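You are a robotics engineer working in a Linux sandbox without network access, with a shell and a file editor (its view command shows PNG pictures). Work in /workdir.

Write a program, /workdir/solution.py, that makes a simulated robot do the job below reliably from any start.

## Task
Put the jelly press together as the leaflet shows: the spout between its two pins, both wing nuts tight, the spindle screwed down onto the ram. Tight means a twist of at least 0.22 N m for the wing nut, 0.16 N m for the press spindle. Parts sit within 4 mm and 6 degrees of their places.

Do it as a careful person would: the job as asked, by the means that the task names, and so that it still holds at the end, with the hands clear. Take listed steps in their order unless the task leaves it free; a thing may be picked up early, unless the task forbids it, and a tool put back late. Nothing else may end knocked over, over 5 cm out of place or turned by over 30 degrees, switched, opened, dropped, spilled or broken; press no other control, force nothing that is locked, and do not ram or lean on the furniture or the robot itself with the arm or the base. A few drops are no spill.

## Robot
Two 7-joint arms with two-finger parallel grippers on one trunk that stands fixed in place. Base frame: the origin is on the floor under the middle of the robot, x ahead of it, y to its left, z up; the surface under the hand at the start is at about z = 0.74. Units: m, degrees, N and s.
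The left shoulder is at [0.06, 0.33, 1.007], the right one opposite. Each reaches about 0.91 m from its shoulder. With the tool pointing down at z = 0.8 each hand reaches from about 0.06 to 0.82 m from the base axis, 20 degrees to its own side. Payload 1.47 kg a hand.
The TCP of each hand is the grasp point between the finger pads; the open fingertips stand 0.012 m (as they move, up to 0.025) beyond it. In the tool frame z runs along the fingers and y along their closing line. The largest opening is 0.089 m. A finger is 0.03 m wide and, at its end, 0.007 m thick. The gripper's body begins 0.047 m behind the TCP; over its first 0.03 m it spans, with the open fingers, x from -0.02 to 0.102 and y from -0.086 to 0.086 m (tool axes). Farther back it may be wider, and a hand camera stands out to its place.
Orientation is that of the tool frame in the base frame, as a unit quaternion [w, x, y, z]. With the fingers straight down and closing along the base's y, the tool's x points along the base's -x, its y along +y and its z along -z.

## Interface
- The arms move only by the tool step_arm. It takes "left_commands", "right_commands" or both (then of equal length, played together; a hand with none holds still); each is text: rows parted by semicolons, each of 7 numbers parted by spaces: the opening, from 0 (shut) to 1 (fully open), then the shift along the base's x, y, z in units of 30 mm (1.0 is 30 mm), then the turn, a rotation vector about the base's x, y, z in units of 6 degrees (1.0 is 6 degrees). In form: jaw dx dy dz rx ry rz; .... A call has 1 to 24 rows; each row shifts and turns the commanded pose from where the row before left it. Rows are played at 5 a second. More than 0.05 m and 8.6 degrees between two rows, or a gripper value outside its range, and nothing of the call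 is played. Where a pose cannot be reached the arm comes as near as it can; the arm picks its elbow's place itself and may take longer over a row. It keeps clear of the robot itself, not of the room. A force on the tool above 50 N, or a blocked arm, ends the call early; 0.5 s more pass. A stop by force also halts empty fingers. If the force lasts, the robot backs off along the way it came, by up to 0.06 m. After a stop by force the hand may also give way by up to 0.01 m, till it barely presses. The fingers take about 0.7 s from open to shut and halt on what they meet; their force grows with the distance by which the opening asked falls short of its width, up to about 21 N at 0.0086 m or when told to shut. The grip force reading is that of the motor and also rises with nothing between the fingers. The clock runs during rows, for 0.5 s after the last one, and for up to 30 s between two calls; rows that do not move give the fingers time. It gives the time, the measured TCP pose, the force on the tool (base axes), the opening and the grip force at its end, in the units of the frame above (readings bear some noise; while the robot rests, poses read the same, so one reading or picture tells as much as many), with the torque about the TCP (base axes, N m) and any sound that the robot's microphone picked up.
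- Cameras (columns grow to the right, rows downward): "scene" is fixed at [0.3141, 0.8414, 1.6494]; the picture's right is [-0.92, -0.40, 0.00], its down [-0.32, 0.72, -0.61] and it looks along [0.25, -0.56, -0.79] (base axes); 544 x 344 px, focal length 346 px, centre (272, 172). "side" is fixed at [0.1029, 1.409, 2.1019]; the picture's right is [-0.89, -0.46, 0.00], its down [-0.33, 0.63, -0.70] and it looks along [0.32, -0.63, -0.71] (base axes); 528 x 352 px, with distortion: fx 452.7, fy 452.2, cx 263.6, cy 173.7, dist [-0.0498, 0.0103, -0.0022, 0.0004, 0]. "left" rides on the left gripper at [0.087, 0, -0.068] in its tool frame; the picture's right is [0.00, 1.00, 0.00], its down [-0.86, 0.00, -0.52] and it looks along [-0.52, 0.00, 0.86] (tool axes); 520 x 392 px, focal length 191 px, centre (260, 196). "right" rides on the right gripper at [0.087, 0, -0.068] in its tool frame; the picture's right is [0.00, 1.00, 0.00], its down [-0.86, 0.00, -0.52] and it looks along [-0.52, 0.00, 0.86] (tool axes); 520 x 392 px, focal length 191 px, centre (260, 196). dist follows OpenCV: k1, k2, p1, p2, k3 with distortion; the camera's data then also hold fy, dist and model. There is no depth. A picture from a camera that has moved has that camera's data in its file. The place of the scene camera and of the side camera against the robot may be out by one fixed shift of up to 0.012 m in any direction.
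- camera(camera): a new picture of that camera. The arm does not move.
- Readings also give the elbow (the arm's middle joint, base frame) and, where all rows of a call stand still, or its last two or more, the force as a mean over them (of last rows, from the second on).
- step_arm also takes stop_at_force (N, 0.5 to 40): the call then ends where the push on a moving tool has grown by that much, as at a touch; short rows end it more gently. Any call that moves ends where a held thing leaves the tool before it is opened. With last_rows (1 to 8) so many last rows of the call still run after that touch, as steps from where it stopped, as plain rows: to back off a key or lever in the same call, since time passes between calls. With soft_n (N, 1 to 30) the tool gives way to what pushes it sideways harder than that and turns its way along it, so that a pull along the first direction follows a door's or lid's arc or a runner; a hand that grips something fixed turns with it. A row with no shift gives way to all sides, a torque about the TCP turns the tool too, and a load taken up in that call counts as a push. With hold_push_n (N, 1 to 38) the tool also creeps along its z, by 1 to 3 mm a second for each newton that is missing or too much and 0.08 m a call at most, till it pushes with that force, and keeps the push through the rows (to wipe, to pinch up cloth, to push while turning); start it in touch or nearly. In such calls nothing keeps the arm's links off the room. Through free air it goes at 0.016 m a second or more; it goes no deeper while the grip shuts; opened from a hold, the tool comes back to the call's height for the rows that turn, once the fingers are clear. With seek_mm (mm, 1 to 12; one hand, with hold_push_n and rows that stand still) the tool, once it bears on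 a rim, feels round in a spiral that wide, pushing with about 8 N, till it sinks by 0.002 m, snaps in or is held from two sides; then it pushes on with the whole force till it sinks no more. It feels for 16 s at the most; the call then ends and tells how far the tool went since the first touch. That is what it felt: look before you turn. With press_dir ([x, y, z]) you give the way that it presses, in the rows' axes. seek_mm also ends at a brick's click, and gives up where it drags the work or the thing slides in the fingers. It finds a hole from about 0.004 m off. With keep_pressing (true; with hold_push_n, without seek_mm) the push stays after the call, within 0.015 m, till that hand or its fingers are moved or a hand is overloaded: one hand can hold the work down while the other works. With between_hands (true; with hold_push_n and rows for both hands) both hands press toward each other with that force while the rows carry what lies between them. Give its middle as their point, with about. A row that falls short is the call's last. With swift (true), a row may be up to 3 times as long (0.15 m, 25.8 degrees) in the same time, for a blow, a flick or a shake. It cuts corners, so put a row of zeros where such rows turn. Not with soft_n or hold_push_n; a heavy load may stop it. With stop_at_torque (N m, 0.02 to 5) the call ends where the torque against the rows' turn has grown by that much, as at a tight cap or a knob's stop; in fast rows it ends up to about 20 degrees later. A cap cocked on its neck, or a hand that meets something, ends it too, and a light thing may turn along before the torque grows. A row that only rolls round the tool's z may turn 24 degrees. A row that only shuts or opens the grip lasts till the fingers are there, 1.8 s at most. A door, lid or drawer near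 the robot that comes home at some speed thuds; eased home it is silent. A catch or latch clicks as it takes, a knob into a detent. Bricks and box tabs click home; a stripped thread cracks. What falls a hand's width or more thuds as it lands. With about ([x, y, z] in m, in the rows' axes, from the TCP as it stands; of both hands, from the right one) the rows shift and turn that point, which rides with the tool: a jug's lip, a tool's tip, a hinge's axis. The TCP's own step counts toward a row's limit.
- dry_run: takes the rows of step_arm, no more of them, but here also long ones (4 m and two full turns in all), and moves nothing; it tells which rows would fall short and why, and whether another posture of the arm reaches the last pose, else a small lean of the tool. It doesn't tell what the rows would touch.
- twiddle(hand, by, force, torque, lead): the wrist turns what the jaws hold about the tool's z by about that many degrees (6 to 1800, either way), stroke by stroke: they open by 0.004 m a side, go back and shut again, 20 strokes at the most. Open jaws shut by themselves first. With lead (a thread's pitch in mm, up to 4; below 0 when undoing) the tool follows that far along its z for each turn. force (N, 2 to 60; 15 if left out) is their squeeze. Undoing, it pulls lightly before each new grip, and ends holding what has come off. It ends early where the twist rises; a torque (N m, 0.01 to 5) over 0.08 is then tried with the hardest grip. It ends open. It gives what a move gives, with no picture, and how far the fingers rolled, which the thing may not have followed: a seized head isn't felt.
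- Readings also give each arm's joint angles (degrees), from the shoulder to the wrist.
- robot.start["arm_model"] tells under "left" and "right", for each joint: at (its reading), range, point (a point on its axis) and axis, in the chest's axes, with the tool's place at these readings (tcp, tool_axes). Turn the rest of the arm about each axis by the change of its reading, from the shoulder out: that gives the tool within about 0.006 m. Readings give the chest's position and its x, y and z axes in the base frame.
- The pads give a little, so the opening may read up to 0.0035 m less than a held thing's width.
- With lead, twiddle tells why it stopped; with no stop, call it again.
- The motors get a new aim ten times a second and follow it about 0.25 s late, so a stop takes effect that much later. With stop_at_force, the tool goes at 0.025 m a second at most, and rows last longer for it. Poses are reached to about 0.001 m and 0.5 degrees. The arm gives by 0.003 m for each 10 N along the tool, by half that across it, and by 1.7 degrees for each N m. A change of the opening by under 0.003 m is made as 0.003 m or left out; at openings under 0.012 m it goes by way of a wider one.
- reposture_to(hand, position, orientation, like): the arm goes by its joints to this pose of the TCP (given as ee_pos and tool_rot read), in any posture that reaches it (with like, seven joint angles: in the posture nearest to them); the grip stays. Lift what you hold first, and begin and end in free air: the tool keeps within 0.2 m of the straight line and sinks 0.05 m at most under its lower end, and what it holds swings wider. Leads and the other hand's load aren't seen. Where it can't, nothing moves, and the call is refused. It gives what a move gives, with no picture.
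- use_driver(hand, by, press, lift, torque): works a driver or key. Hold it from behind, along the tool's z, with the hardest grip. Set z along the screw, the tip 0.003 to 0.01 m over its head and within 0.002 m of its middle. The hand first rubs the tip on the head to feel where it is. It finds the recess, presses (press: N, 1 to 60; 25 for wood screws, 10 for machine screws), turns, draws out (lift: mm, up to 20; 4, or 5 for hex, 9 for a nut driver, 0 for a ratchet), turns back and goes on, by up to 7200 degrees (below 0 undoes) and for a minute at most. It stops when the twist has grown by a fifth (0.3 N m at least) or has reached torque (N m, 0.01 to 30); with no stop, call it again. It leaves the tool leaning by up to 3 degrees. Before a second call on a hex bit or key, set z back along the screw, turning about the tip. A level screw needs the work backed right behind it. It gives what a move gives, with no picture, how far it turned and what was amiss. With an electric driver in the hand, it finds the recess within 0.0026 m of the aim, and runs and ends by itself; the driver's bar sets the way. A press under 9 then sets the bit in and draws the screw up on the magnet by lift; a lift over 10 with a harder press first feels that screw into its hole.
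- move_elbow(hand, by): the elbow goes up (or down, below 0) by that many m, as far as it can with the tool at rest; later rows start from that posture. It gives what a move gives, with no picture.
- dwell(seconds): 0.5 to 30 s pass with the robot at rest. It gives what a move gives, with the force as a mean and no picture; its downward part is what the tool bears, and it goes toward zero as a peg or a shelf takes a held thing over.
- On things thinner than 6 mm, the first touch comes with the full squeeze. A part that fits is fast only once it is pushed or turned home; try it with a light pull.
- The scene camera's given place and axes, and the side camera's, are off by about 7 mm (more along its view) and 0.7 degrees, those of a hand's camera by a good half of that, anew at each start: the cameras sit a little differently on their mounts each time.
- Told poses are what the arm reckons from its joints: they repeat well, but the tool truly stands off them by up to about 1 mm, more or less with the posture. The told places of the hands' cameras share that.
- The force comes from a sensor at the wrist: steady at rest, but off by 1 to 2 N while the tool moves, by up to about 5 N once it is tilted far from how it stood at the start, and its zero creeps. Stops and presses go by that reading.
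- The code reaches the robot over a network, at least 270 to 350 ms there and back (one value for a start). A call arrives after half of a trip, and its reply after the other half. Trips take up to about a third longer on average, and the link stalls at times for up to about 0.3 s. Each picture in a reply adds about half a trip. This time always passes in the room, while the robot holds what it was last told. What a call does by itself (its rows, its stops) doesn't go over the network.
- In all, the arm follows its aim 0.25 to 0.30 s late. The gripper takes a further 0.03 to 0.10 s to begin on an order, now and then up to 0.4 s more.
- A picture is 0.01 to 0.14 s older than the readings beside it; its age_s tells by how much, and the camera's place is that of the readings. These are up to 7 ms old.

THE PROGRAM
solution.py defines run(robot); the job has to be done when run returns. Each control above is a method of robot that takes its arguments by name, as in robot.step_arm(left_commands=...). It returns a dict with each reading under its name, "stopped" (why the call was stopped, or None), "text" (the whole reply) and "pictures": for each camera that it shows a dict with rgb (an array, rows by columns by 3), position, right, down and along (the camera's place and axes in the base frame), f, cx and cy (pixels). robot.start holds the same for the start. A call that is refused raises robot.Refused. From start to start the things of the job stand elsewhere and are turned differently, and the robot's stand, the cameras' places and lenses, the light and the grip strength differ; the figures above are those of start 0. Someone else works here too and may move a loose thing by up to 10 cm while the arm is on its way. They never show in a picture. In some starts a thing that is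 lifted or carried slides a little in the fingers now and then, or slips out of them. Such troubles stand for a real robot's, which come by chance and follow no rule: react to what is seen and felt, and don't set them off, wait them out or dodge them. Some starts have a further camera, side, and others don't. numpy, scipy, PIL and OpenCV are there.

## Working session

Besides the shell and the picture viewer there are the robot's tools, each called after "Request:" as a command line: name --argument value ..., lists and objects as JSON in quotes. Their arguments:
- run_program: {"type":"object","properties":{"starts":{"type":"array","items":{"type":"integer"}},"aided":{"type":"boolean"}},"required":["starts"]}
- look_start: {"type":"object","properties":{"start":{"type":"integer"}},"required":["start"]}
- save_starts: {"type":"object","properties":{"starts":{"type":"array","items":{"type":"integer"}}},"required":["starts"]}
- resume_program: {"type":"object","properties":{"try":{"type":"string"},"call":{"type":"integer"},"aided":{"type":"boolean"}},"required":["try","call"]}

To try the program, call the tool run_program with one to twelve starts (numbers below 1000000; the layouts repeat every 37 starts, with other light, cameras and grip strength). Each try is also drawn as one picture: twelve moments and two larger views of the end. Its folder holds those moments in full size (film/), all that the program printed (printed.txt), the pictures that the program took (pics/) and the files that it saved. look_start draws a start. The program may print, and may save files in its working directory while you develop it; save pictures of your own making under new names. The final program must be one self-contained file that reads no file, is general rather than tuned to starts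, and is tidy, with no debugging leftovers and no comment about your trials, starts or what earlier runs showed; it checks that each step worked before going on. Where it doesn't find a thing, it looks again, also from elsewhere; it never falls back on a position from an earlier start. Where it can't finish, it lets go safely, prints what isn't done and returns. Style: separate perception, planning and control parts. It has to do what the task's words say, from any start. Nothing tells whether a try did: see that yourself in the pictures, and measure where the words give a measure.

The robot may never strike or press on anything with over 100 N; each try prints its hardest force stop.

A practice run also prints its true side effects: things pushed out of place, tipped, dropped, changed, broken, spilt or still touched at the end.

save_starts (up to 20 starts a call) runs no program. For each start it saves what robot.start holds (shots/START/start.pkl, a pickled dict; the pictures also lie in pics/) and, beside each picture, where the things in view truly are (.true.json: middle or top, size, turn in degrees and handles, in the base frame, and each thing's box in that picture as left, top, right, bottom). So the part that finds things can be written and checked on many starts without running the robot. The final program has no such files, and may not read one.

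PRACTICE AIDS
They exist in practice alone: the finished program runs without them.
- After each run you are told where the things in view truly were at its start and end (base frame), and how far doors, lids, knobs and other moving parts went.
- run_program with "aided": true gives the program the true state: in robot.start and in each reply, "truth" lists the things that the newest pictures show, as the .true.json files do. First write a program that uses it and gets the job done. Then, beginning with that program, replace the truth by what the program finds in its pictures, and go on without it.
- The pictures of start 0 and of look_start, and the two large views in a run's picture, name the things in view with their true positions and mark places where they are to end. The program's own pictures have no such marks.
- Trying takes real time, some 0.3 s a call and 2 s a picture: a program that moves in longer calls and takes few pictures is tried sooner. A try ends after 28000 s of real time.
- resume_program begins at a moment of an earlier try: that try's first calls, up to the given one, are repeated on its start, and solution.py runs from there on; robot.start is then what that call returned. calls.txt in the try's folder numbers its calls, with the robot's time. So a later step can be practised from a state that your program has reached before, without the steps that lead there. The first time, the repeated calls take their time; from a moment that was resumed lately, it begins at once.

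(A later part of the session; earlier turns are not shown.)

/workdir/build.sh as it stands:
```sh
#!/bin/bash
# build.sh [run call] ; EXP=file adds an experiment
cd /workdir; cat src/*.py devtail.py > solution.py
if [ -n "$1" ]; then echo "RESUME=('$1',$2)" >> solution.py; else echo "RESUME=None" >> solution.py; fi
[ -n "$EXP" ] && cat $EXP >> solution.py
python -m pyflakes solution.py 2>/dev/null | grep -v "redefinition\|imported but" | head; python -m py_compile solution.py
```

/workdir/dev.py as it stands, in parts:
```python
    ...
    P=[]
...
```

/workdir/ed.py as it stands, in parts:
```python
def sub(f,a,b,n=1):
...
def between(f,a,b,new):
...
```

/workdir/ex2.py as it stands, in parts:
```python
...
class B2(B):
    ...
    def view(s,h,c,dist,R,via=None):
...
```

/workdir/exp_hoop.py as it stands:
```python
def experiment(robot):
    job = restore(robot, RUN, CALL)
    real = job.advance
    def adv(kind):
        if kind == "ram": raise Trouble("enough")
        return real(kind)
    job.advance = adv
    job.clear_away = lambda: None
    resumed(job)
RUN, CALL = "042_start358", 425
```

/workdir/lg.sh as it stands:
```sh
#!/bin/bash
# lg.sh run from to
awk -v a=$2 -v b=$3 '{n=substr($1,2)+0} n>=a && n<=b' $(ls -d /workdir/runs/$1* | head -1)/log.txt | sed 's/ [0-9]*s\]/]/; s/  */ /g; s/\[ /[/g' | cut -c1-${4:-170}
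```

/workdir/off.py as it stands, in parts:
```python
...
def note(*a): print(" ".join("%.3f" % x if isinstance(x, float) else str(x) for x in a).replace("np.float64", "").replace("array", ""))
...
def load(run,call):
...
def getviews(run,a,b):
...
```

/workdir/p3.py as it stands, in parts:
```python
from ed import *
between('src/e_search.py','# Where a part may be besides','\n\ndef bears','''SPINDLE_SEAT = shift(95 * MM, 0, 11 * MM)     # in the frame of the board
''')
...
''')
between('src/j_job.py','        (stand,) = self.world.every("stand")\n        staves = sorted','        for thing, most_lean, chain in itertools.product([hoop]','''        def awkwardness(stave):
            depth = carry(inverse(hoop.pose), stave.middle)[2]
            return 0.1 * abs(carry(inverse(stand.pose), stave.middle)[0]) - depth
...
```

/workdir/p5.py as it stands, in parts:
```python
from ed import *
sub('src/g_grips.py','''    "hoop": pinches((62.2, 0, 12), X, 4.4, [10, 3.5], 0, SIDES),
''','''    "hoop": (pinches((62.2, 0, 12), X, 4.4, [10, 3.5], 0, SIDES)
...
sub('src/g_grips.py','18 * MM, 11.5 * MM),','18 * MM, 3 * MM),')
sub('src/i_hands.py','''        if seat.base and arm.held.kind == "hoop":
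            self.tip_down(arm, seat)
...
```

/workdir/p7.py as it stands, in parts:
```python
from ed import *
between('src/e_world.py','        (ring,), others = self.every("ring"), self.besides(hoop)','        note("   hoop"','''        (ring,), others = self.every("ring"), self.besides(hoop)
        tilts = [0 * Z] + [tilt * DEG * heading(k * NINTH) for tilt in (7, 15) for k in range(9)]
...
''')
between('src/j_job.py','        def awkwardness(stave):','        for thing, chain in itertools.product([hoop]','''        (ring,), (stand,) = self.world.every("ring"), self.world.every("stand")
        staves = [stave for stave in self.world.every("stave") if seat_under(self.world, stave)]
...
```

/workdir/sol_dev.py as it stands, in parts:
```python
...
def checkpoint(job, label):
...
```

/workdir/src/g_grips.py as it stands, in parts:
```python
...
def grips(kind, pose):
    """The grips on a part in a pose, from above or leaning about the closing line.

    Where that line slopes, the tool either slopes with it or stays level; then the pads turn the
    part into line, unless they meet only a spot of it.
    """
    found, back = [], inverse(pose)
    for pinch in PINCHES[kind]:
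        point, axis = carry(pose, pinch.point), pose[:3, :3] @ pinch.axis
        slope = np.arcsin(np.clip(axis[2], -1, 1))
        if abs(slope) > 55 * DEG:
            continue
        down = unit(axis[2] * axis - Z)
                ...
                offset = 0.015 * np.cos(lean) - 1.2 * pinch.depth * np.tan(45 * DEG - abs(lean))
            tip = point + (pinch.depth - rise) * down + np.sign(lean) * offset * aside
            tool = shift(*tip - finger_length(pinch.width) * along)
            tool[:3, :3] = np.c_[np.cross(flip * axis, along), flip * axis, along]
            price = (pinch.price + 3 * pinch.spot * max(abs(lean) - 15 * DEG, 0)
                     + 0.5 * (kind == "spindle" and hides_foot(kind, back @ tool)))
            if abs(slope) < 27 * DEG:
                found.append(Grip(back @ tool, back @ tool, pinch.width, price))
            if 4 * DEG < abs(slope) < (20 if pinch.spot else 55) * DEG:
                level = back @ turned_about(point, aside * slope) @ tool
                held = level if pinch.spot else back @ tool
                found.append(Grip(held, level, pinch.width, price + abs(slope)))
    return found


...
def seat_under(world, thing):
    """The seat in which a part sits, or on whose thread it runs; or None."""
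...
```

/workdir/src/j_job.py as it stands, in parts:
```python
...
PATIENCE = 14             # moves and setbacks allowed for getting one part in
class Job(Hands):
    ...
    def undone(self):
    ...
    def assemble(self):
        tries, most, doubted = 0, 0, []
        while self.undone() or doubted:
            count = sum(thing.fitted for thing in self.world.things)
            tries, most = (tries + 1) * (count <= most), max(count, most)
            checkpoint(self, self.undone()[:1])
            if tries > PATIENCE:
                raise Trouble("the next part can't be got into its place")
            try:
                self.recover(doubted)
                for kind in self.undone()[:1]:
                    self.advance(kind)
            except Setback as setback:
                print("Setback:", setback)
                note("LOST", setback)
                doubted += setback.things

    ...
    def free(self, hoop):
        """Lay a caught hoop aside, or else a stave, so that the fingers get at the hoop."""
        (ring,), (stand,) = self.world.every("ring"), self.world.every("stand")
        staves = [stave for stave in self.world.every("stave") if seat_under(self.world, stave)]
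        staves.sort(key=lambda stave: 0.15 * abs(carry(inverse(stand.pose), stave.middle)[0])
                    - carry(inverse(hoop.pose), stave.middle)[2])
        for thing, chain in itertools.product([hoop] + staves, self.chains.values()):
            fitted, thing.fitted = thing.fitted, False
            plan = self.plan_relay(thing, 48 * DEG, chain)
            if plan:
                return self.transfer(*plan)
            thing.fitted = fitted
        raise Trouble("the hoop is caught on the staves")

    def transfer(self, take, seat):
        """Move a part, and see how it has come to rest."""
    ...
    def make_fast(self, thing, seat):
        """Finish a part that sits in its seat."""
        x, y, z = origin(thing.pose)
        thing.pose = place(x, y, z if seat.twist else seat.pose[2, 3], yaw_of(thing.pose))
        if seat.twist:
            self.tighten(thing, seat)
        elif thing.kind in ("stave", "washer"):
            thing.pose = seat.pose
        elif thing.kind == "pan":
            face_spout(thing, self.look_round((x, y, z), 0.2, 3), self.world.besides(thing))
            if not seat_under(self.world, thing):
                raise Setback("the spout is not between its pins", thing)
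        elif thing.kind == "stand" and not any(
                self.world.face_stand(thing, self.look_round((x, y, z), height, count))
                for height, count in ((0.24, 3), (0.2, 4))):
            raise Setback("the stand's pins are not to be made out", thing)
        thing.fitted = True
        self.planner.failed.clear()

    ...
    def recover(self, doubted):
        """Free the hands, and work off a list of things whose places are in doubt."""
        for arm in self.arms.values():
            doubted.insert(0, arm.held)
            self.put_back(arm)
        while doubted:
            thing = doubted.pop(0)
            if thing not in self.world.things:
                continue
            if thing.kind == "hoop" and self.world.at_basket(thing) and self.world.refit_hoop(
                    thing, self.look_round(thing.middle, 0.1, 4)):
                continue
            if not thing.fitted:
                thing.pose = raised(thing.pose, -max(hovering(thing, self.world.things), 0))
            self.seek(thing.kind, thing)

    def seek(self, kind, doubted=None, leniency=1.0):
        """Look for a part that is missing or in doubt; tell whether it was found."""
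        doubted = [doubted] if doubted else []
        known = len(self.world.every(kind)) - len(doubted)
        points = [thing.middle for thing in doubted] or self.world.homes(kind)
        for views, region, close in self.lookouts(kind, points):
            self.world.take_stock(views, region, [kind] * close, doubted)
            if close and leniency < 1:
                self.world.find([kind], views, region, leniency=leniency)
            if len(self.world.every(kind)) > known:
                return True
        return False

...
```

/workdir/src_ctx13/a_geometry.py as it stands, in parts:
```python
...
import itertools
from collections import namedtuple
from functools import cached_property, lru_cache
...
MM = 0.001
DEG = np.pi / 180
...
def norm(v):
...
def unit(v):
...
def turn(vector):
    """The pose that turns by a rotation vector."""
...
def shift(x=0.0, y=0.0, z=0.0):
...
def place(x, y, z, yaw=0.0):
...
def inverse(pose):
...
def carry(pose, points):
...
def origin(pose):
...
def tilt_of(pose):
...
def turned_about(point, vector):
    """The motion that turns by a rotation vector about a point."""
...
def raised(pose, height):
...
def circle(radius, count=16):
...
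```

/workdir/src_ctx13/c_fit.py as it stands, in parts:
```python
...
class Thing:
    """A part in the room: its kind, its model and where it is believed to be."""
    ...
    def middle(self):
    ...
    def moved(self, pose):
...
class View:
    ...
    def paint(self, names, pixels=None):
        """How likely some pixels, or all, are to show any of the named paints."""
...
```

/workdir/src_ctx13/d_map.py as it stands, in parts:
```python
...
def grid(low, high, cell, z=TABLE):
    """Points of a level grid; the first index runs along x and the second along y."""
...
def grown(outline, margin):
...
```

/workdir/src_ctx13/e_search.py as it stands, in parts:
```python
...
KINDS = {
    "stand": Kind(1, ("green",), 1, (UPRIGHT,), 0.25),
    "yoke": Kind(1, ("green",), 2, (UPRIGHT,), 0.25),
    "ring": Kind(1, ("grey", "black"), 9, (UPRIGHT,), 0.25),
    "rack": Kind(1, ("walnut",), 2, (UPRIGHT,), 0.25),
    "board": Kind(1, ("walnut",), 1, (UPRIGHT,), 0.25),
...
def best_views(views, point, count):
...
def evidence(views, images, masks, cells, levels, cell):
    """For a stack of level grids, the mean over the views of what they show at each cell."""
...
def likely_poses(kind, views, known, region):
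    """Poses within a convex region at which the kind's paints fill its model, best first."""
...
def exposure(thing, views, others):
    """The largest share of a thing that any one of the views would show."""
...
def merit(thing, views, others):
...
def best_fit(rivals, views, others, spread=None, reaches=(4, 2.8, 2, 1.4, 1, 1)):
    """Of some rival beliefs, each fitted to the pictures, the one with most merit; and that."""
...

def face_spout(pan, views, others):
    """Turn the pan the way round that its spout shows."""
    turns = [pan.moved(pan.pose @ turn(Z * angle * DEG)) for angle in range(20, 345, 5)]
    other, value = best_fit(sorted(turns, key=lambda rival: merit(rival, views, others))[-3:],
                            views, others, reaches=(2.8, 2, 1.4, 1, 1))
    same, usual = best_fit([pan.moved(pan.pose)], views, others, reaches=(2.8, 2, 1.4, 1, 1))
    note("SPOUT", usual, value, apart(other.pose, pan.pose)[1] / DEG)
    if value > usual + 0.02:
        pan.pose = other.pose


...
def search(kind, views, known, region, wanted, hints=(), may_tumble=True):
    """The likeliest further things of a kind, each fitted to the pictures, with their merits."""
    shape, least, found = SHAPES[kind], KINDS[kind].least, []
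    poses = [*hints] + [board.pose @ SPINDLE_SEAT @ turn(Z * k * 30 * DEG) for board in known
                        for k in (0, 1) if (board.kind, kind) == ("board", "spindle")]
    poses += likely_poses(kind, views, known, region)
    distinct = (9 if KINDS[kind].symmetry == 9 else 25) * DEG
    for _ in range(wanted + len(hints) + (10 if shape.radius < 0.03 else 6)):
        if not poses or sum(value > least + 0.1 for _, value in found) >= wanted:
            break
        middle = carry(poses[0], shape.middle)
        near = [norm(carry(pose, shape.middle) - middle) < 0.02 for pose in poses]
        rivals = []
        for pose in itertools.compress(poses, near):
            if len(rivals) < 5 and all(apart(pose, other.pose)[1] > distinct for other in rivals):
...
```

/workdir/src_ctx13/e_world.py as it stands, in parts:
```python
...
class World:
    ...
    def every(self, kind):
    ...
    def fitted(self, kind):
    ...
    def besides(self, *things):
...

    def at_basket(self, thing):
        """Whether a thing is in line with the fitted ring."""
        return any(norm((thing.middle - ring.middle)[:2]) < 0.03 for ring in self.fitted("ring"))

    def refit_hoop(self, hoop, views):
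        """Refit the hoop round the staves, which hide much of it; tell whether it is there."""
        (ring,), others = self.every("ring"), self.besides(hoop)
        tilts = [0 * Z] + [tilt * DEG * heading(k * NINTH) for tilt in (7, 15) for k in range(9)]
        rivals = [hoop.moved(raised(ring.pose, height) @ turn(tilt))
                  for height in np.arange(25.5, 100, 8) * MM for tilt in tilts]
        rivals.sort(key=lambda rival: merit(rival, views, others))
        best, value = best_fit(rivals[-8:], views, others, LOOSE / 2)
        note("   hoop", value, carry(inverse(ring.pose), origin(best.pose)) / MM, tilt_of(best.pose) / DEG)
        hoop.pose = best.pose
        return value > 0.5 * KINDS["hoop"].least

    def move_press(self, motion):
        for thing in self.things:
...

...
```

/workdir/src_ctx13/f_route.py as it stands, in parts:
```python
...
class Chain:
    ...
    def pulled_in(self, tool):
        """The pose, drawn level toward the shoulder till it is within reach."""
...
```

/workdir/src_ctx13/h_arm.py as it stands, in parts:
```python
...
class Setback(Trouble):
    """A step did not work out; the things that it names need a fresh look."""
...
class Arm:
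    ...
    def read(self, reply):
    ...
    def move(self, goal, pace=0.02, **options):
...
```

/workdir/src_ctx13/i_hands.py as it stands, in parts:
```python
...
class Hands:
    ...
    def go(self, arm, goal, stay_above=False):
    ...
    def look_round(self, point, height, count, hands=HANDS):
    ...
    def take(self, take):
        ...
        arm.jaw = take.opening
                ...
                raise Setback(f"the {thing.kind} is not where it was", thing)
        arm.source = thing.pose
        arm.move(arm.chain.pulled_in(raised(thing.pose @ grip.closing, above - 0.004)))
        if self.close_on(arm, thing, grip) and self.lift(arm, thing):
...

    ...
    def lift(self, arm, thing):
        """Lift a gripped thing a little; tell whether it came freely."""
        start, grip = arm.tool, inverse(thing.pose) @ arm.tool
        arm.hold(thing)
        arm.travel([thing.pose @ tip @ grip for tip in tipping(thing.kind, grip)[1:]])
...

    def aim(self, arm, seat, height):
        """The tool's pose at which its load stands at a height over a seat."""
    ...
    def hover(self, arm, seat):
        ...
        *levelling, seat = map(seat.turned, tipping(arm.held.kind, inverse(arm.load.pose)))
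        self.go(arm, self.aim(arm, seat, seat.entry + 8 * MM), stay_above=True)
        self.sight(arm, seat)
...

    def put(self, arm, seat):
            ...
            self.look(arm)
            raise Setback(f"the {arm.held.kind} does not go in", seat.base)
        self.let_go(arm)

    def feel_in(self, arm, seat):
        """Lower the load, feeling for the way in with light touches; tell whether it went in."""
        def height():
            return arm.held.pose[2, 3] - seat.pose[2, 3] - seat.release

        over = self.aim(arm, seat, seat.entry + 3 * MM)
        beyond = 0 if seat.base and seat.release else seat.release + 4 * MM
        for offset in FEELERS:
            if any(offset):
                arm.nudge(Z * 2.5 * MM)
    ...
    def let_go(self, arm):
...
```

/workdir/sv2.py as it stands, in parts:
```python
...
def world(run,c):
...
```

```bash
cd /workdir && cat > e1.py <<'E'
from ed import *
sub('src/e_search.py','''def face_spout(pan, views, others):''','''def caught_hoop(views, known, region, cell=4 * MM, radius=63 * MM):
    """The likeliest pose of the hoop at any height and tilt, from circles through its paint."""
    cells = grid(region.min(0), region.max(0), cell)
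    volume = evidence(views, (view.paint(KINDS["hoop"].paints) for view in views),
                      [view.hand for view in views], cells, 50, cell)
    level, *spot = np.unravel_index(np.argsort(volume, None)[-2000:], volume.shape)
    corner, *ends = np.random.default_rng(0).choice(cells[tuple(spot)] + np.outer(level, cell * Z),
                                                    (3, 50000))
    first, second = ends - corner
    normals = np.cross(first, second)
    spokes = np.cross(norm(first)[:, None] ** 2 * second - norm(second)[:, None] ** 2 * first,
                      normals) / (2 * norm(normals)[:, None] ** 2 + 1e-15)
    poses = [shift(*corner[i] + spokes[i]) @ turn(unit(np.cross(Z, normal)) * np.arccos(normal[2]))
             for i in np.flatnonzero(abs(norm(spokes) - radius) < 3 * MM)[:3000]
             for normal in [unit(normals[i]) * np.copysign(1, normals[i, 2])]] or [np.eye(4)]
    rims = (np.array([carry(pose, circle(radius, 36)) for pose in poses]) - cells[0, 0]) / cell
    scores = ndimage.map_coordinates(volume, rims.T[[2, 0, 1]], order=1).mean(0)
    rivals = [Thing("hoop", poses[i] @ place(0, 0, -SHAPES["hoop"].middle[2], NINTH * k / 3))
              for i in np.argsort(-scores)[:12:4] for k in range(3)]
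    views = best_views(views, rivals[0].middle, 6)
    return best_fit(rivals, views, known, LOOSE / 2, (4, 4, 2.8, 2.8, 2, 1.4, 1, 1))[0].pose


def face_spout(pan, views, others):''')
sub('src/e_search.py','''    poses += likely_poses(kind, views, known, region)
''','''    if kind == "hoop" and may_tumble:
        poses.insert(0, caught_hoop(views, known, region))
    poses += likely_poses(kind, views, known, region)
''')
E
python e1.py; cat > t57.py <<'E'
exec(open('/workdir/off.py').read())
for ck,call,run,a,b in [('042_start358',449,'045_start358',450,460),('054_start402',447,'054_start402',450,459)]+[eval(x) for x in sys.argv[1:]]:
    j=load(ck,call); W=j.world; h,=W.every('hoop'); vs=getviews(run,a,b); ring,=W.every('ring'); o=W.besides(h)
    for r in (0.14,0.22):
        t=time.process_time(); p=caught_hoop(vs,o,grown(h.middle[:2],r)); x=h.moved(p)
        note(run,len(vs),x.middle,tilt_of(p)/DEG,merit(x,vs,o),exposure(x,vs,o),time.process_time()-t)
    t=time.process_time()
    note([(x.middle,round(tilt_of(x.pose)/DEG,1),round(v,2)) for x,v in search('hoop',vs,o,grown(h.middle[:2],.22),1,[h.pose])],time.process_time()-t)
E
export OMP_NUM_THREADS=1; python t57.py; ./lg.sh 054_start404 400 520 150 | grep -v "   \. \| \. [lr] " | head -40
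```

```text
045_start358 4 [0.583 0.188 0.851] 16.785 0.329 0.533 1.636
045_start358 4 [0.584 0.189 0.85 ] 15.972 0.286 0.483 1.443
[(([0.583, 0.188, 0.852]), (17.2), (0.35))] 2.493
054_start402 4 [0.616 0.302 0.845] 61.628 0.380 1.000 1.621
054_start402 4 [0.616 0.302 0.846] 61.247 0.370 1.000 1.556
[(([0.617, 0.301, 0.844]), (59.9), (0.5))] 2.467
[400] inhand stave 0.570 0.590 [-0. -0. 0.] [0. -0. -0.] 
[400] off [-0.457 -0.384 3.98 ] [0.01 -0.22 -0.137]
[402] LEFT -0.321
[404] RELAY to [0.47 0.05 0.74] 0.000
[404] CHECKPOINT ['stave']
[407] TAKE left stave [0.47 0.05 0.788] tilt 0 lean 0 width 0.012 opening 0.034
[409] confirm stave 0.470 [-0.014 0.259 0. ] 0.510 [-2.194 1.274 0. ] [0. 0. 1.151]
[412] confirm stave 0.390 [-0.213 0.267 0. ] 0.430 [-2.007 0.953 0. ] [0. 0. 0.386]
[417] inhand stave 0.620 0.640 [-0. -0. -0.] [-0. -0. -0.] 
[419] inhand stave 0.560 0.570 [0. -0. 0.1] [0. -0. -0.] 
[419] confirm ring 0.510 [-0.303 -0.625 0. ] 0.510 [-0.423 -0.802 0.249] [0. 0. 0.413]
[419] off [0.944 -0.619 118.903] [-0.011 0.167 -0.06 ]
[422] inhand stave 0.580 0.590 [-0. 0. 0.] [0. -0. 0.] 
[422] confirm ring 0.450 [0.237 -0.205 -0. ] 0.450 [0.286 -0.21 -0.064] [0. 0. 0.038]
[422] off [-0.063 0.499 33.962] [0.322 -0.155 -0.091]
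[425] inhand stave 0.580 0.580 [-0. 0. 0.] [-0. -0. 0.] 
[425] confirm ring 0.420 [-0.171 0.1 0.002] 0.420 [-0.072 -0.018 0.604] [0. 0. 0.174]
[425] off [0.244 -0.59 18.224] [-0.074 0.233 0.286]
[427] LEFT -1.678
[430] confirm stave 0.190 [-0.066 -0.019 0. ] 0.290 [-0.446 -1.3 -0.07 ] [0.338 0.523 0.056]
[430] SEATED stave True [-0.656 1.177 -0.067] [0.376 -0.497 0.056]
[430] CHECKPOINT ['stave']
[430] CHECKPOINT ['stave']
[430] TAKE left stave [0.759 0.118 0.788] tilt 0 lean 20 width 0.031 opening 0.053
[432] confirm stave 0.560 [-0.354 0.267 0. ] 0.560 [-0.735 0.444 0. ] [0. 0. -0.893]
[435] confirm stave 0.420 [-0.154 -0.082 0. ] 0.420 [-0.246 -0.06 0. ] [0. 0. -0.599]
[440] inhand stave 0.590 0.610 [0. 0. -0.1] [-0. -0. 0.] 
[442] inhand stave 0.590 0.600 [0. 0. -0.1] [-0. -0. -0.] 
[442] off [-0.286 0.625 160.179] [-0.266 0.141 -0.078]
[445] inhand stave 0.640 0.670 [-0. 0. -0.] [-0. -0. 0.] 
[445] off [0.023 -0.65 19.722] [0.293 0.119 0.422]
[448] inhand stave 0.640 0.650 [0. 0. -0.1] [-0. -0. 0.] 
[448] off [0.387 -0.006 3.605] [-0.187 0.039 -0.081]
[450] LEFT -0.094
[452] RELAY to [0.72 0.3 0.74] 0.000
[452] CHECKPOINT ['stave']
[452] TAKE left stave [0.721 0.3 0.788] tilt 0 lean 0 width 0.012 opening 0.034
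[454] confirm stave 0.480 [0.079 0.12 0. ] 0.480 [0.106 0.102 0. ] [0. 0. 0.305]
[457] confirm stave 0.570 [0.073 0.226 0. ] 0.570 [0.035 0.395 0. ] [0. 0. -0.764]
[462] inhand stave 0.660 0.700 [-0. 0. -0.6] [0. -0. 0.] 
```

```bash
cd /workdir && export OMP_NUM_THREADS=1; ./lg.sh 054_start404 500 900 150 | grep -i "hoop\|LOST" | head -24; ./lg.sh 054_start402 470 1500 150 | grep -i "hoop\|LOST" | head -24
```

```text
[502] confirm hoop 0.100 [-0.008 0.008 -0.001] 0.130 [-0.005 0.611 -1.097] [-1.061 0.391 -1.963]
[502] SEATED hoop True [-0.004 0.01 -0.001] [0. 0.001 -0.003]
[502] CHECKPOINT ['hoop']
[627] LOST the ram does not go in
[747] LOST the ram does not go in
[867] LOST the ram does not go in
[486] TAKE left hoop [0.648 0.271 0.84 ] tilt 8 lean 8 width 0.004 opening 0.026
[488] confirm hoop 0.100 [-0.023 0.104 0. ] 0.100 [-0.03 0.238 0. ] [0. -0. 0.239]
[491] confirm hoop 0.110 [-0.151 0.166 0. ] 0.110 [-0.083 0.394 0. ] [0. 0. -0.729]
[495] LOST the hoop was not gripped well
[504] hoop 0.185 [-0.829 0.202 25.501] 4.735
[504] TAKE left hoop [0.649 0.271 0.809] tilt 5 lean 4 width 0.004 opening 0.026
[506] confirm hoop 0.090 [-0.083 -0.191 -0. ] 0.100 [0.402 -0.689 -0.501] [0. 0. -0.511]
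[509] confirm hoop 0.070 [0.143 0.103 -0. ] 0.080 [1. -0.134 -0.187] [-0. 0. -0.55]
[514] LOST the hoop was not gripped well
[522] hoop 0.171 [0.696 -0.303 32.116] 0.870
[522] TAKE left hoop [0.649 0.269 0.816] tilt 1 lean 0 width 0.004 opening 0.026
[524] confirm hoop 0.050 [-0.178 -0.256 -0. ] 0.070 [0.089 -1.046 -0.317] [-0. -0. 1.966]
[527] confirm hoop 0.040 [-0.011 0.085 -0. ] 0.030 [0.136 0.329 -0.423] [-0. 0. 1.47]
[532] LOST the hoop was not gripped well
[541] hoop 0.167 [0.456 0.132 25.352] 5.829
[541] TAKE left hoop [0.649 0.27 0.809] tilt 6 lean 4 width 0.004 opening 0.026
[543] confirm hoop 0.120 [-0.067 -0.139 0. ] 0.120 [-0.52 -1.302 0. ] [-0. 0. -0.321]
[546] confirm hoop 0.120 [-0.17 0.033 0. ] 0.120 [-0.694 0.281 0. ] [-0. -0. -1.166]
[551] LOST the hoop was not gripped well
[559] hoop 0.166 [0.663 0.281 24.65 ] 14.991
[561] LOST the stave is not where it was
[568] recheck hoop 0.140 0.160 [0.471 -0.386 -0.4 ]
[568] TAKE left hoop [0.649 0.267 0.809] tilt 15 lean 6 width 0.004 opening 0.026
[570] confirm hoop 0.120 [-0.122 0.132 0. ] 0.110 [-0.215 0.464 0. ] [0. 0. 0.699]
```

```bash
cd /workdir && for d in runs/04[0-2]_* runs/054_*; do f=$(ls $d/log.txt $d/*/log.txt 2>/dev/null | head -1); grep -B1 "SEATED hoop" $f | grep confirm | head -1 | awk -v d=$d '{printf "%s %s | ", substr(d,6), $5}'; done; echo; for k in pan ring stave ram yoke washer; do echo $k $(cat runs/04[12]_*/log.txt runs/054_*/log.txt | grep -B1 "SEATED $k" | grep "confirm" | awk '{print $5}' | sort -n | awk '{a[NR]=$1} END {print NR, a[1], a[2], a[3], a[int(NR/10)+1], a[int(NR/2)]}'); done
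```

```text
040_start336 0.380 | 040_start337 0.300 | 040_start341 0.260 | 040_start342 0.070 | 040_start343 0.360 | 040_start344 0.280 | 040_start351 0.370 | 040_start354 0.260 | 040_start357 0.320 | 041_start336 0.450 | 041_start338 0.330 | 041_start342 0.270 | 041_start345 0.330 | 041_start348 0.290 | 041_start355 0.260 | 041_start357 0.240 | 041_start361 0.210 | 041_start364 0.270 | 041_start368 0.470 | 042_start335 0.280 | 042_start339 0.280 | 042_start342 0.180 | 042_start346 0.390 | 042_start353 0.220 | 042_start358 0.080 | 042_start361 0.410 | 042_start362 0.150 | 042_start365 0.250 | 054_start370 0.370 | 054_start378 0.410 | 054_start380 0.430 | 054_start381 0.120 | 054_start393 0.310 | 054_start395 0.280 | 054_start396 0.270 | 054_start400 0.310 | 054_start404 0.100 | 
pan 30 0.180 0.190 0.290 0.290 0.400
ring 29 0.230 0.380 0.420 0.420 0.590
stave 261 0.120 0.120 0.160 0.250 0.420
ram 26 0.240 0.240 0.250 0.250 0.310
yoke 26 0.380 0.420 0.430 0.430 0.530
washer 52 0.340 0.360 0.400 0.430 0.550
```

```bash
cd /workdir && cat > e1.py <<'E'
from ed import *
between('src/e_world.py','    def at_basket(self, thing):','    def move_press(self, motion):','''    def at_basket(self, thing):
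        """Whether a thing is over the fitted ring."""
        return any(norm((thing.middle - ring.middle)[:2]) < 0.09 for ring in self.fitted("ring"))

    def refit_hoop(self, hoop, views):
        """Refit the hoop, which may have slid or caught anyhow; tell whether it is there."""
        others = self.besides(hoop)
        here, value = best_fit([hoop.moved(hoop.pose)], views, others, LOOSE / 10)
        there = hoop.moved(caught_hoop(views, others, grown(hoop.middle[:2], 0.16)))
        more = merit(there, views, others)
        note("   hoop", value, more, here.middle, there.middle, tilt_of(here.pose) / DEG, tilt_of(there.pose) / DEG)
        if max(value, more) < 0.8 * KINDS["hoop"].least:
            return False
        hoop.pose = there.pose if more > value + 0.03 else here.pose
        return True

''')
sub('src/j_job.py','''        tries, most, doubted = 0, 0, []
        while self.undone() or doubted:
            count = sum(thing.fitted for thing in self.world.things)
            tries, most = (tries + 1) * (count <= most), max(count, most)
            checkpoint(self, self.undone()[:1])
            if tries > PATIENCE:
''','''        tries, doubted = Counter(), []
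        while self.undone() or doubted:
            count = sum(thing.fitted for thing in self.world.things)
            tries[count] += 1
            checkpoint(self, self.undone()[:1])
            if tries[count] > PATIENCE:
''')
sub('src/a_geometry.py','from collections import namedtuple','from collections import Counter, namedtuple')
sub('src/j_job.py','''        (ring,), (stand,) = self.world.every("ring"), self.world.every("stand")
''','''        (stand,) = self.world.every("stand")
''')
sub('src/j_job.py','''            if plan:
                return self.transfer(*plan)
            thing.fitted = fitted
''','''            if plan:
                self.transfer(*plan)
                return self.recover([hoop])
            thing.fitted = fitted
''')
sub('src/j_job.py','''        elif thing.kind == "stand" and not any(''','''        elif thing.kind == "hoop":
            if not (self.check_hoop(thing) and seat_under(self.world, thing)):
                raise Setback("the hoop does not rest on the staves' shoulders", thing)
        elif thing.kind == "stand" and not any(''')
sub('src/j_job.py','''            if thing not in self.world.things:
                continue
            if thing.kind == "hoop" and self.world.at_basket(thing) and self.world.refit_hoop(
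                    thing, self.look_round(thing.middle, 0.1, 4)):
                continue
''','''            if thing not in self.world.things or (thing.kind == "hoop" and self.check_hoop(thing)):
                continue
''')
sub('src/j_job.py','''    def seek(self, kind, doubted=None, leniency=1.0):''','''    def check_hoop(self, hoop):
        """Look at the hoop from all sides, if it is at the basket; tell whether it is there."""
        return self.world.at_basket(hoop) and self.world.refit_hoop(
            hoop, self.look_round(hoop.middle, 0.1, 4))

    def seek(self, kind, doubted=None, leniency=1.0):''')
sub('src/i_hands.py','''        arm.source = thing.pose
        arm.move(arm.chain.pulled_in(raised(thing.pose @ grip.closing, above - 0.004)))''','''        arm.move(arm.chain.pulled_in(raised(thing.pose @ grip.closing, above - 0.004)))''')
sub('src/i_hands.py','''        start, grip = arm.tool, inverse(thing.pose) @ arm.tool
''','''        start, grip, arm.source = arm.tool, inverse(thing.pose) @ arm.tool, thing.pose
''')
sub('src/i_hands.py','''        self.go(arm, self.aim(arm, seat, seat.entry + 8 * MM), stay_above=True)''','''        self.go(arm, arm.chain.pulled_in(self.aim(arm, seat, seat.entry + 8 * MM)), stay_above=True)''')
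sub('src/i_hands.py','''            raise Setback(f"the {arm.held.kind} does not go in", seat.base)
        self.let_go(arm)
''','''            raise Setback(f"the {arm.held.kind} does not go in", seat.base)
        if seat.base and arm.held.kind == "hoop":
            self.tip_down(arm, seat)
        self.let_go(arm)

    def tip_down(self, arm, seat):
        """Tip the hoop about the fingers till its far side rests on the staves' shoulders."""
        middle = origin(arm.held.pose)
        across, height = (middle - carry(arm.tool, 0.02 * Z)) * (1, 1, 0), (middle - origin(seat.pose))[2]
        tip = turned_about(middle - across, np.cross(Z, unit(across)) * height / (2 * norm(across)))
        arm.move(tip @ self.aim(arm, seat, height))
''')
sub('src/g_grips.py','''            if 4 * DEG < abs(slope) < (20 if pinch.spot else 55) * DEG:''','''            if 4 * DEG < abs(slope) < (20 if pinch.spot or pinch.width > 0.04 else 55) * DEG:''')
sub('src/g_grips.py','''    part into line, unless they meet only a spot of it.''','''    part into line, unless they meet only a spot of it. A wide part may jam as it turns.''')
E
python e1.py; grep -n "def between" -A8 ed.py; ./build.sh 042_start358 449; ls runs/042_start358/ck_44* runs/054_start402/ck_44* runs/054_start404/ck_50*; grep -n "pulled_in" -A14 src/f_route.py | head -40
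```

```text
3:def between(f,a,b,new):
4-    f='/workdir/'+f; s=open(f).read(); i=s.index(a); j=s.index(b,i+1) if b else len(s); open(f,'w').write(s[:i]+new+s[j:])
runs/042_start358/ck_449.pkl
runs/054_start402/ck_447.pkl
runs/054_start404/ck_502.pkl
84:    def pulled_in(self, tool):
85-        """The pose, drawn level toward the shoulder till it is within reach."""
86-        inward = unit((self.shoulder - origin(tool)) * (1, 1, 0))
87-        for _ in range(20):
88-            excess = self.stretch(tool) - LONGEST_ARM
89-            if excess < 0.1 * MM:
90-                break
91-            tool = shift(*inward * excess) @ tool
92-        return tool
93-
94-    def balls(self, joints):
95-        """Middles of balls that cover the links; the first ones cover the column."""
96-        tool, points, axes = self.forward(joints)
97-        bones = [self.shoulder - 0.26 * Z, *points[[0, 2, 3, 4]],
98-                 origin(tool) - FLANGE * tool[:3, 2]]
--
170:        return [foot] + [chain.pulled_in(pose) for pose in line]
171-
172-    def clear(poses, margin):
173-        return all(room.hand_gap(pose, opening, load, margin + MM) >= margin for pose in poses)
174-
175-    margins = [min(most, room.hand_gap(end, opening, load) - slack)
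176-               for end, most, slack in ((start, 0, 2 * MM), (goal, 3 * MM, 0.7 * MM))]
177-    base = max(end[2, 3] + max(0, OVER_LOOSE_THINGS - lowest(end, opening, load))
178-               for end in (start, goal))
179-    spin = wrap(yaw_and_lean(goal)[0] - yaw_and_lean(start)[0])
180-    for height in base + np.array([0, 0.02, 0.045, 0.07, 0.1, 0.14, 0.18, 0.23]):
181-        up, down = column(start, height), column(goal, height)[::-1]
182-        if not (clear(up, margins[0]) and clear(down, margins[1])):
183-            continue
184-        for way, when in itertools.product((spin, spin - np.copysign(2 * np.pi, spin)),
--
186:            across = [chain.pulled_in(pose) for pose in glide(up[-1], down[0], way, when)]
187-            if min(lowest(pose, opening, load) for pose in across) < OVER_LOOSE_THINGS - 0.01:
188-                continue
189-            if clear(across, BERTH - MM):
190-                end = follow(chain, joints, up[1:] + across + down[1:], room)
191-                if end is not None:
192-                    return Route(up[1:] + across, down[1:], end)
193-    return None
```

```bash
cd /workdir && sed -i 's/restore(robot, RUN, CALL)/restore(robot, *RESUME)/; /^RUN, CALL/d' exp_hoop.py && EXP=exp_hoop.py ./build.sh 042_start358 449
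```

```text
(no output)
```

Request:
resume_program --try "042_start358" --call 449

```text
start 358: the program ran to its end; ended at 2058 s after 396 calls; force stops 0; side effects: none; picture: runs/059_start358/film.png
truly, at the start (base frame, m): jelly press stand middle [0.583, 0.192, 0.835], turned -89.0 degrees; juice pan middle [0.444, 0.543, 0.75], turned 67.0 degrees; socket ring middle [0.689, 0.44, 0.749], turned -77.0 degrees; oak stave middle [0.339, 0.085, 0.787], turned -55.0 degrees; oak stave middle [0.427, 0.037, 0.787], turned -19.0 degrees; oak stave middle [0.427, -0.304, 0.787], turned -121.0 degrees; oak stave middle [0.326, -0.06, 0.787], turned 127.0 degrees; oak stave middle [0.444, 0.154, 0.787], turned 82.0 degrees; oak stave middle [0.516, -0.084, 0.787], turned -108.0 degrees; oak stave middle [0.385, -0.096, 0.795], turned -90.0 degrees; oak stave middle [0.726, -0.105, 0.787], turned -113.0 degrees; oak stave middle [0.353, -0.303, 0.787], turned -164.0 degrees; basket hoop middle [0.612, -0.069, 0.748], turned -93.0 degrees; wooden ram middle [0.763, 0.619, 0.788], turned 122.0 degrees; press yoke middle [0.39, 0.191, 0.751], turned -92.0 degrees; thick washer middle [0.501, -0.2, 0.758], turned -90.0 degrees
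truly, at the end (base frame, m): jelly press stand middle [0.583, 0.192, 0.835], turned -89.0 degrees; juice pan middle [0.567, 0.194, 0.782], turned -88.0 degrees; socket ring middle [0.585, 0.195, 0.785], turned -88.0 degrees; oak stave middle [0.61, 0.244, 0.827], turned 152.0 degrees; oak stave middle [0.572, 0.25, 0.827], turned 12.0 degrees; oak stave middle [0.527, 0.192, 0.827], turned 92.0 degrees; oak stave middle [0.539, 0.229, 0.827], turned 52.0 degrees; oak stave middle [0.575, 0.139, 0.827], turned -8.0 degrees; oak stave middle [0.613, 0.147, 0.827], turned -148.0 degrees; oak stave middle [0.541, 0.157, 0.827], turned -48.0 degrees; oak stave middle [0.635, 0.216, 0.827], turned -68.0 degrees; oak stave middle [0.637, 0.178, 0.827], turned 72.0 degrees; basket hoop middle [0.585, 0.196, 0.865], turned -48.0 degrees; wooden ram middle [0.763, 0.619, 0.788], turned 122.0 degrees; press yoke middle [0.39, 0.191, 0.751], turned -92.0 degrees; thick washer middle [0.501, -0.2, 0.758], turned -90.0 degrees
Setback: the hoop does not rest on the staves' shoulders
Setback: the hoop was not gripped well
Setback: the stave is not where it was
Setback: the stave is not where it was
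Setback: the stave is not where it was
Setback: the hoop does not look seated
Setback: the hoop was not gripped well
Setback: the hoop slipped out of the fingers
Stopped: enough
undone: ['ram', 'yoke', 'washer', 'nut', 'spindle']
```

```bash
cd /workdir && ./lg.sh 059_start358 440 900 150 | grep -i "hoop\|LOST\|TAKE\|RELAY\|gone\|found" | grep -v "inhand\|CHECKP" | head -90
```

```text
[460] hoop 0.090 0.248 [0.582 0.192 0.865] [0.584 0.188 0.853] 0.862 20.401
[460] LOST the hoop does not rest on the staves' shoulders
[469] hoop 0.248 0.250 [0.583 0.188 0.852] [0.583 0.187 0.852] 20.392 19.010
[469] TAKE left hoop [0.583 0.188 0.852] tilt 20 lean 20 width 0.004 opening 0.026
[471] confirm hoop 0.260 [-0.038 0.045 0. ] 0.310 [-0.009 0.071 0. ] [-0. 0. -1.709]
[474] confirm hoop 0.270 [0.014 -0.149 0. ] 0.300 [-0.171 0.113 0. ] [0. -0. -1.315]
[479] LOST the hoop was not gripped well
[487] hoop 0.085 0.265 [0.583 0.189 0.851] [0.579 0.192 0.832] 21.225 9.768
[487] TAKE left stave [0.636 0.212 0.829] tilt 0 lean 0 width 0.012 opening 0.034
[489] LOST the stave is not where it was
[496] recheck hoop 0.160 0.200 [0.03 0.295 -1.042]
[496] found stave [((0.37), ([0.629, 0.212, 0.831]), 0), ((0.31), ([0.627, 0.215, 0.824]), 0)]
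[504] recheck hoop 0.160 0.180 [0.492 -0.052 -0.827]
[504] found stave [((0.38), ([0.628, 0.213, 0.831]), 0), ((0.1), ([0.581, 0.189, 0.803]), 90)]
[504] TAKE left stave [0.636 0.173 0.829] tilt 0 lean 0 width 0.006 opening 0.028
[507] LOST the stave is not where it was
[513] recheck hoop 0.180 0.200 [-0.29 0.282 0.534]
[513] found stave [((0.38), ([0.631, 0.177, 0.829]), 0)]
[513] TAKE left stave [0.61 0.241 0.829] tilt 0 lean 0 width 0.006 opening 0.028
[535] RELAY to [0.71 0.35 0.74] 0.000
[544] hoop 0.225 0.252 [0.579 0.193 0.831] [0.58 0.193 0.834] 10.242 1.393
[544] TAKE left stave [0.573 0.246 0.829] tilt 0 lean 0 width 0.006 opening 0.020
[566] RELAY to [0.485 0.375 0.74 ] 0.000
[575] hoop 0.258 0.300 [0.579 0.193 0.831] [0.58 0.194 0.828] 9.960 3.193
[575] TAKE left hoop [0.58 0.194 0.828] tilt 3 lean 1 width 0.004 opening 0.026
[577] confirm hoop 0.250 [0.293 0.207 -0.001] 0.260 [0.08 0.532 -1.132] [0. -0. -1.374]
[580] confirm hoop 0.220 [0.265 -0.038 -0.001] 0.270 [0.465 -0.152 -0.237] [0. -0. -1.843]
[598] RELAY to [0.61 0.475 0.74 ] 0.000
[604] found hoop [((0.54), ([0.607, 0.475, 0.748]), 0)]
[604] TAKE left stave [0.484 0.376 0.788] tilt 0 lean 0 width 0.006 opening 0.028
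[629] TAKE left stave [0.626 0.211 0.83 ] tilt 0 lean 0 width 0.012 opening 0.034
[631] LOST the stave is not where it was
[637] found stave [((0.5), ([0.633, 0.216, 0.832]), 0)]
[637] TAKE left stave [0.712 0.353 0.788] tilt 0 lean 0 width 0.006 opening 0.028
[661] TAKE left stave [0.633 0.216 0.832] tilt 0 lean 0 width 0.012 opening 0.034
[684] TAKE left hoop [0.607 0.475 0.748] tilt 0 lean 0 width 0.004 opening 0.026
[686] confirm hoop 0.580 [0.529 0.284 0. ] 0.580 [0.628 0.37 0. ] [-0. 0. 0.414]
[689] confirm hoop 0.450 [0.448 1.112 0. ] 0.530 [0.461 1.607 0. ] [-0. 0. 0.044]
[709] confirm hoop 0.060 [0.014 -0.014 -0.002] 0.080 [0.387 -0.758 -0.28 ] [0.48 0.834 -0.069]
[709] SEATED hoop False [0. 0. 0.] [0. 0. 0.]
[709] LOST the hoop does not look seated
[718] hoop 0.092 0.258 [0.583 0.194 0.865] [0.579 0.192 0.853] 1.268 16.871
[718] TAKE left hoop [0.579 0.192 0.853] tilt 17 lean 10 width 0.004 opening 0.026
[720] confirm hoop 0.260 [0.526 -0.098 0. ] 0.310 [1.343 0.835 0. ] [-0. -0. -1.536]
[723] confirm hoop 0.300 [0.088 0.073 0. ] 0.300 [0.123 0.083 0. ] [-0. -0. 0.042]
[728] LOST the hoop was not gripped well
[737] hoop 0.043 0.259 [0.579 0.189 0.869] [0.58 0.194 0.832] 8.451 8.990
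[737] TAKE left stave [0.634 0.217 0.829] tilt 0 lean 0 width 0.012 opening 0.034
[760] RELAY to [0.71 0.35 0.74] 0.000
[768] hoop 0.226 0.258 [0.58 0.194 0.832] [0.581 0.193 0.826] 8.498 4.509
[768] TAKE left hoop [0.581 0.193 0.826] tilt 5 lean 3 width 0.004 opening 0.026
[770] confirm hoop 0.190 [0.255 0.101 -0. ] 0.200 [0.382 0.394 -0.408] [0. -0. -1.553]
[773] confirm hoop 0.160 [0.27 0.17 -0. ] 0.240 [0.203 1.131 -0.79 ] [0. 0. -2.236]
[783] LOST the hoop slipped out of the fingers
[789] found hoop [((0.54), ([0.48 , 0.443, 0.748]), 0)]
[789] TAKE left stave [0.71 0.349 0.788] tilt 0 lean 0 width 0.012 opening 0.034
[812] TAKE left hoop [0.48 0.443 0.748] tilt 0 lean 0 width 0.004 opening 0.026
[814] confirm hoop 0.480 [-0.289 0.387 0. ] 0.480 [-0.387 0.511 0. ] [0. 0. 0.252]
[817] confirm hoop 0.390 [-0.671 0.777 0. ] 0.440 [-1.03 1.084 0. ] [0. 0. 0.381]
[836] confirm hoop 0.240 [-0.023 0.04 -0.018] 0.330 [-0.065 0.456 -0.868] [-0.254 -0.541 -0.246]
[836] SEATED hoop True [0.169 0.376 -0.853] [-0.441 -0.404 -0.246]
[845] hoop 0.348 0.212 [0.581 0.194 0.866] [0.58 0.192 0.869] 0.607 4.359
```

```bash
cd /workdir && ./lg.sh 059_start358 692 709 190; ./lg.sh 059_start358 822 836 190;  ./lg.sh 042_start358 440 449 190
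```

```text
[692] . l 3x[0. 0. 0. 0. 0. 0.] p [547.8 475. 772.4] F [1.2, -0.2, -0.9] T [0.02, 0.12, 0.0] w4.7 g21 
[693] . l 9x[0. 0. 30. 0. 0. 0.] {'stop_at_force': 8} p [547.8 474.9 802. ] F [0.6, -0.1, -1.7] T [0.06, 0.09, 0.02] w4.7 g20 
[694] inhand hoop 0.590 0.680 [-0.2 -0.4 -0.1] [-0.7 0.1 -0.3] 
[695] . l 22x[50.4 -249.8 183.3 0.6 0.4 89.7] p [598.3 225.1 985.7] F [0.7, 0.0, -1.6] T [-0.02, 0.09, 0.04] w4.7 g21 
[696] . l 5x[16.7 -83.3 -0.4 0.4 -0.1 29.8] p [615. 142.1 985.4] F [1.2, -0.2, -1.9] T [0.02, 0.1, 0.02] w4.7 g20 
[697] inhand hoop 0.130 0.370 [3.2 0.3 5.6] [-5.1 0.5 2.5] MOVED
[697] confirm ring 0.430 [-0.588 -0.386 0. ] 0.440 [-0.733 -0.537 -0.092] [0. 0. 0.078]
[697] off [-2.639 -3.704 88.798] [1.616 5.195 -2.789]
[698] . l 4x[0.2 -2.5 0. 4.5 3.1 2.8] p [614.9 140.1 985. ] F [0.5, -0.4, -1.7] T [0.05, 0.02, 0.02] w4.7 g20 
[699] . l 14x[0.3 -0.5 -56.4 -0.1 -0. -0.2] {'stop_at_force': 4} p [614.9 139.9 928.9] F [0.5, -0.6, -2.0] T [0.09, 0.01, 0.04] w4.7 g20 
[700] inhand hoop 0.370 0.400 [0.1 0. 0. ] [-0.1 0.1 0.1] 
[700] confirm ring 0.490 [-0.302 0.059 0.001] 0.490 [-0.285 0.067 0.169] [0. 0. 0.063]
[700] off [0.048 -0.301 39.045] [-0.122 0.03 0.029]
[701] . l 3x[-0.1 -0.2 0. -0.1 0.1 -0. ] p [615. 139.9 928.9] F [0.6, -0.6, -2.1] T [0.09, 0.02, 0.03] w4.7 g21 
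[702] . l 6x[-0.2 -0.2 -17. -0.1 0.1 -0.1] {'stop_at_force': 4} p [615. 139.1 911.9] F [0.9, -0.6, -2.1] T [0.09, 0.06, 0.04] w4.7 g21 
[703] inhand hoop 0.360 0.380 [0.1 0. -0. ] [-0.1 -0. 0. ] 
[703] confirm ring 0.480 [0.046 -0.1 -0. ] 0.480 [0.047 -0.126 -0.037] [0. 0. 0.062]
[703] off [-0.653 -0.238 21.753] [0.012 0.209 -0.547]
[704] . l 3x[-0. 0.5 0. 0.1 0.2 0.5] {'stop_at_force': 4} p [615.2 139. 911.7] F [0.9, -0.7, -2.0] T [0.1, 0.07, 0.04] w4.7 g21 
[705] . l 9x[0. 0. -10.4 0. 0. 0. ] {'stop_at_force': 4} p [614.8 139.4 901. ] F [0.8, -0.2, -1.7] T [0.03, 0.06, 0.04] w4.7 g21 
[705] LEFT -0.263
[706] . l 4x[-1.3 2.6 0.2 -4.3 -3. 0.1] p [613.2 142.8 902.1] F [1.1, -0.3, -1.8] T [0.07, 0.09, 0.03] w4.7 g21 
[707] . l 3x[0. 0. 0. 0. 0. 0.] p [613.2 142.8 902.1] F [1.1, -0.3, -0.9] T [0.09, 0.13, 0.03] w14.0 g0 
[708] . l 5x[0. 0. 19.6 0. 0. 0. ] p [612.9 142.2 920.8] F [0.9, -0.3, -1.3] T [0.08, 0.09, 0.02] w14.0 g0 
[709] confirm hoop 0.060 [0.014 -0.014 -0.002] 0.080 [0.387 -0.758 -0.28 ] [0.48 0.834 -0.069]
[709] SEATED hoop False [0. 0. 0.] [0. 0. 0.]
[709] LOST the hoop does not look seated
[709] CHECKPOINT ['hoop']
[822] inhand hoop 0.590 0.680 [0.4 -0.5 -0.6] [-0.4 0.4 0.2] 
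[823] . l 19x[85.9 -250.6 183.9 0.6 0.4 -15.5] p [574.3 133.1 986.4] F [1.0, 0.1, -2.0] T [-0.05, 0.13, 0.03] w4.7 g20 
[824] inhand hoop 0.730 0.740 [0. -0. 0.3] [-0.2 0.1 0. ] 
[824] confirm ring 0.410 [-0.38 -0.175 0. ] 0.420 [-0.491 -0.313 0.098] [0. 0. 0.118]
[824] off [0.287 0.095 96.431] [-0.381 -0.009 0.126]
[825] . l 3x[-0.3 -0.4 0. 0.3 0.2 -0.1] p [574.4 132.9 986.8] F [0.9, 0.2, -1.7] T [-0.06, 0.1, 0.04] w4.7 g20 
[826] . l 14x[-0.4 -0.2 -59.2 -0.2 -0.3 -0.1] {'stop_at_force': 4} p [574.2 132.7 927.8] F [1.1, 0.0, -1.9] T [-0.01, 0.13, 0.03] w4.7 g21 
[827] inhand hoop 0.710 0.720 [0. -0. 0.2] [-0.2 -0. 0. ] 
[827] confirm ring 0.420 [-0.481 -0.09 -0. ] 0.420 [-0.597 -0.13 -0.096] [0. 0. 0.018]
[827] off [0.193 0.077 37.298] [-0.159 0.024 0.095]
[828] . l 3x[-0.2 -0.2 0. 0.2 0. -0.1] p [574. 132.8 927.7] F [1.0, 0.0, -1.6] T [-0.02, 0.12, 0.03] w4.7 g20 
[829] . l 6x[-0. -0.3 -15.4 0.2 -0. 0.4] {'stop_at_force': 4} p [573.3 132.1 912.7] F [1.0, -0.2, -2.0] T [0.02, 0.12, 0.03] w4.7 g20 
[830] inhand hoop 0.700 0.700 [0. -0. 0.2] [-0.2 -0. 0. ] 
[830] confirm ring 0.480 [0.175 -0.05 -0.001] 0.480 [0.128 0.047 -0.273] [0. 0. 0.101]
[830] off [-0.255 -0.231 22.275] [-0.052 -0.076 0.015]
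[831] . l 3x[0.2 0.3 -0.3 0. 0.1 -0. ] {'stop_at_force': 4} p [573.4 132.1 912.8] F [1.0, -0.3, -2.0] T [0.03, 0.11, 0.03] w4.7 g20 
[832] . l 10x[0. 0. -11. 0. 0. 0.] {'stop_at_force': 4} p [573.8 132.1 901.3] F [0.4, -0.4, -1.7] T [0.05, 0.03, 0.04] w4.7 g20 
[832] LEFT -0.520
[833] . l 4x[0.1 3.1 0. -5.1 0.7 -0. ] p [574. 135.4 901.7] F [1.3, 0.0, -2.1] T [-0.03, 0.17, 0.03] w4.7 g20 
[834] . l 3x[0. 0. 0. 0. 0. 0.] p [574. 135.4 901.7] F [1.3, -0.1, -1.2] T [0.05, 0.16, 0.02] w14.0 g0 
[835] . l 5x[0. 0. 19.9 0. 0. 0. ] p [574. 135.4 921.3] F [1.6, -0.1, -1.4] T [0.04, 0.19, 0.02] w14.0 g0 
[836] confirm hoop 0.240 [-0.023 0.04 -0.018] 0.330 [-0.065 0.456 -0.868] [-0.254 -0.541 -0.246]
[836] SEATED hoop True [0.169 0.376 -0.853] [-0.441 -0.404 -0.246]
[836] CHECKPOINT ['hoop']
[440] inhand hoop 0.690 0.700 [-0. -0. -0.] [-0.1 -0.1 -0.1] 
[440] confirm ring 0.550 [-0.044 0.227 -0. ] 0.550 [-0.08 0.281 -0.184] [0. 0. -0.009]
[440] off [-0.196 -0.459 38.184] [-0.013 -0.095 0.208]
[441] . l 3x[0.5 0.1 0. 0. 0.1 -0.2] p [641.3 213. 928.9] F [0.6, 0.3, -1.3] T [-0.01, 0.0, 0.02] w4.7 g21 
[442] . l 6x[-0.1 0.5 -16.8 -0.1 -0.4 0.2] {'stop_at_force': 4} p [641.9 213.3 911.9] F [0.5, 0.3, -1.5] T [-0.01, -0.01, 0.02] w4.7 g20 
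[443] inhand hoop 0.690 0.700 [0. -0. 0.1] [0.1 -0. -0. ] 
[443] confirm ring 0.540 [0.025 0.148 -0. ] 0.530 [-0.005 0.189 -0.1 ] [0. 0. 0.073]
[443] off [0.326 0.38 21.309] [0.177 -0.191 -0.329]
[444] . l 3x[-0.4 0.1 0.4 -0.1 0.2 0.3] {'stop_at_force': 4} p [640.8 213.8 912.7] F [0.2, 0.1, -1.5] T [0.02, -0.04, 0.02] w4.7 g21 
[445] . l 10x[0. 0. -11.1 0. 0. 0. ] {'stop_at_force': 4} p [641. 213.7 901.7] F [0.6, 0.4, -1.3] T [-0.02, 0.01, 0.02] w4.7 g20 
[445] LEFT 0.140
[446] . l 4x[-3.3 -1.7 0.2 2.1 -5.2 -0.3] p [637.1 211.8 901.8] F [0.4, 0.2, -1.2] T [0.01, -0.02, 0.01] w4.7 g21 
[447] . l 3x[0. 0. 0. 0. 0. 0.] p [637.2 211.8 901.9] F [0.5, 0.1, -0.4] T [0.01, 0.04, 0.02] w14.0 g0 
[448] . l 5x[0. 0. 20.1 0. 0. 0. ] p [637.6 211.6 921.6] F [0.3, 0.0, -0.9] T [0.01, 0.01, 0.02] w14.0 g0 
[449] confirm hoop 0.080 [-0.03 0.004 -0.001] 0.090 [-0.133 -0.284 -1.732] [-0.78 0.336 -0.456]
[449] SEATED hoop False [-0. 0. 0.] [0. 0. 0.]
[449] LOST the hoop does not look seated
[449] CHECKPOINT ['hoop']
```

```bash
cd /workdir && python show.py 059_start358 694,697,703 1.0 && python - <<'E'
import cv2; print(cv2.imread('/workdir/v/a.png').shape)
E
```

```text
(392, 1560, 3)
```

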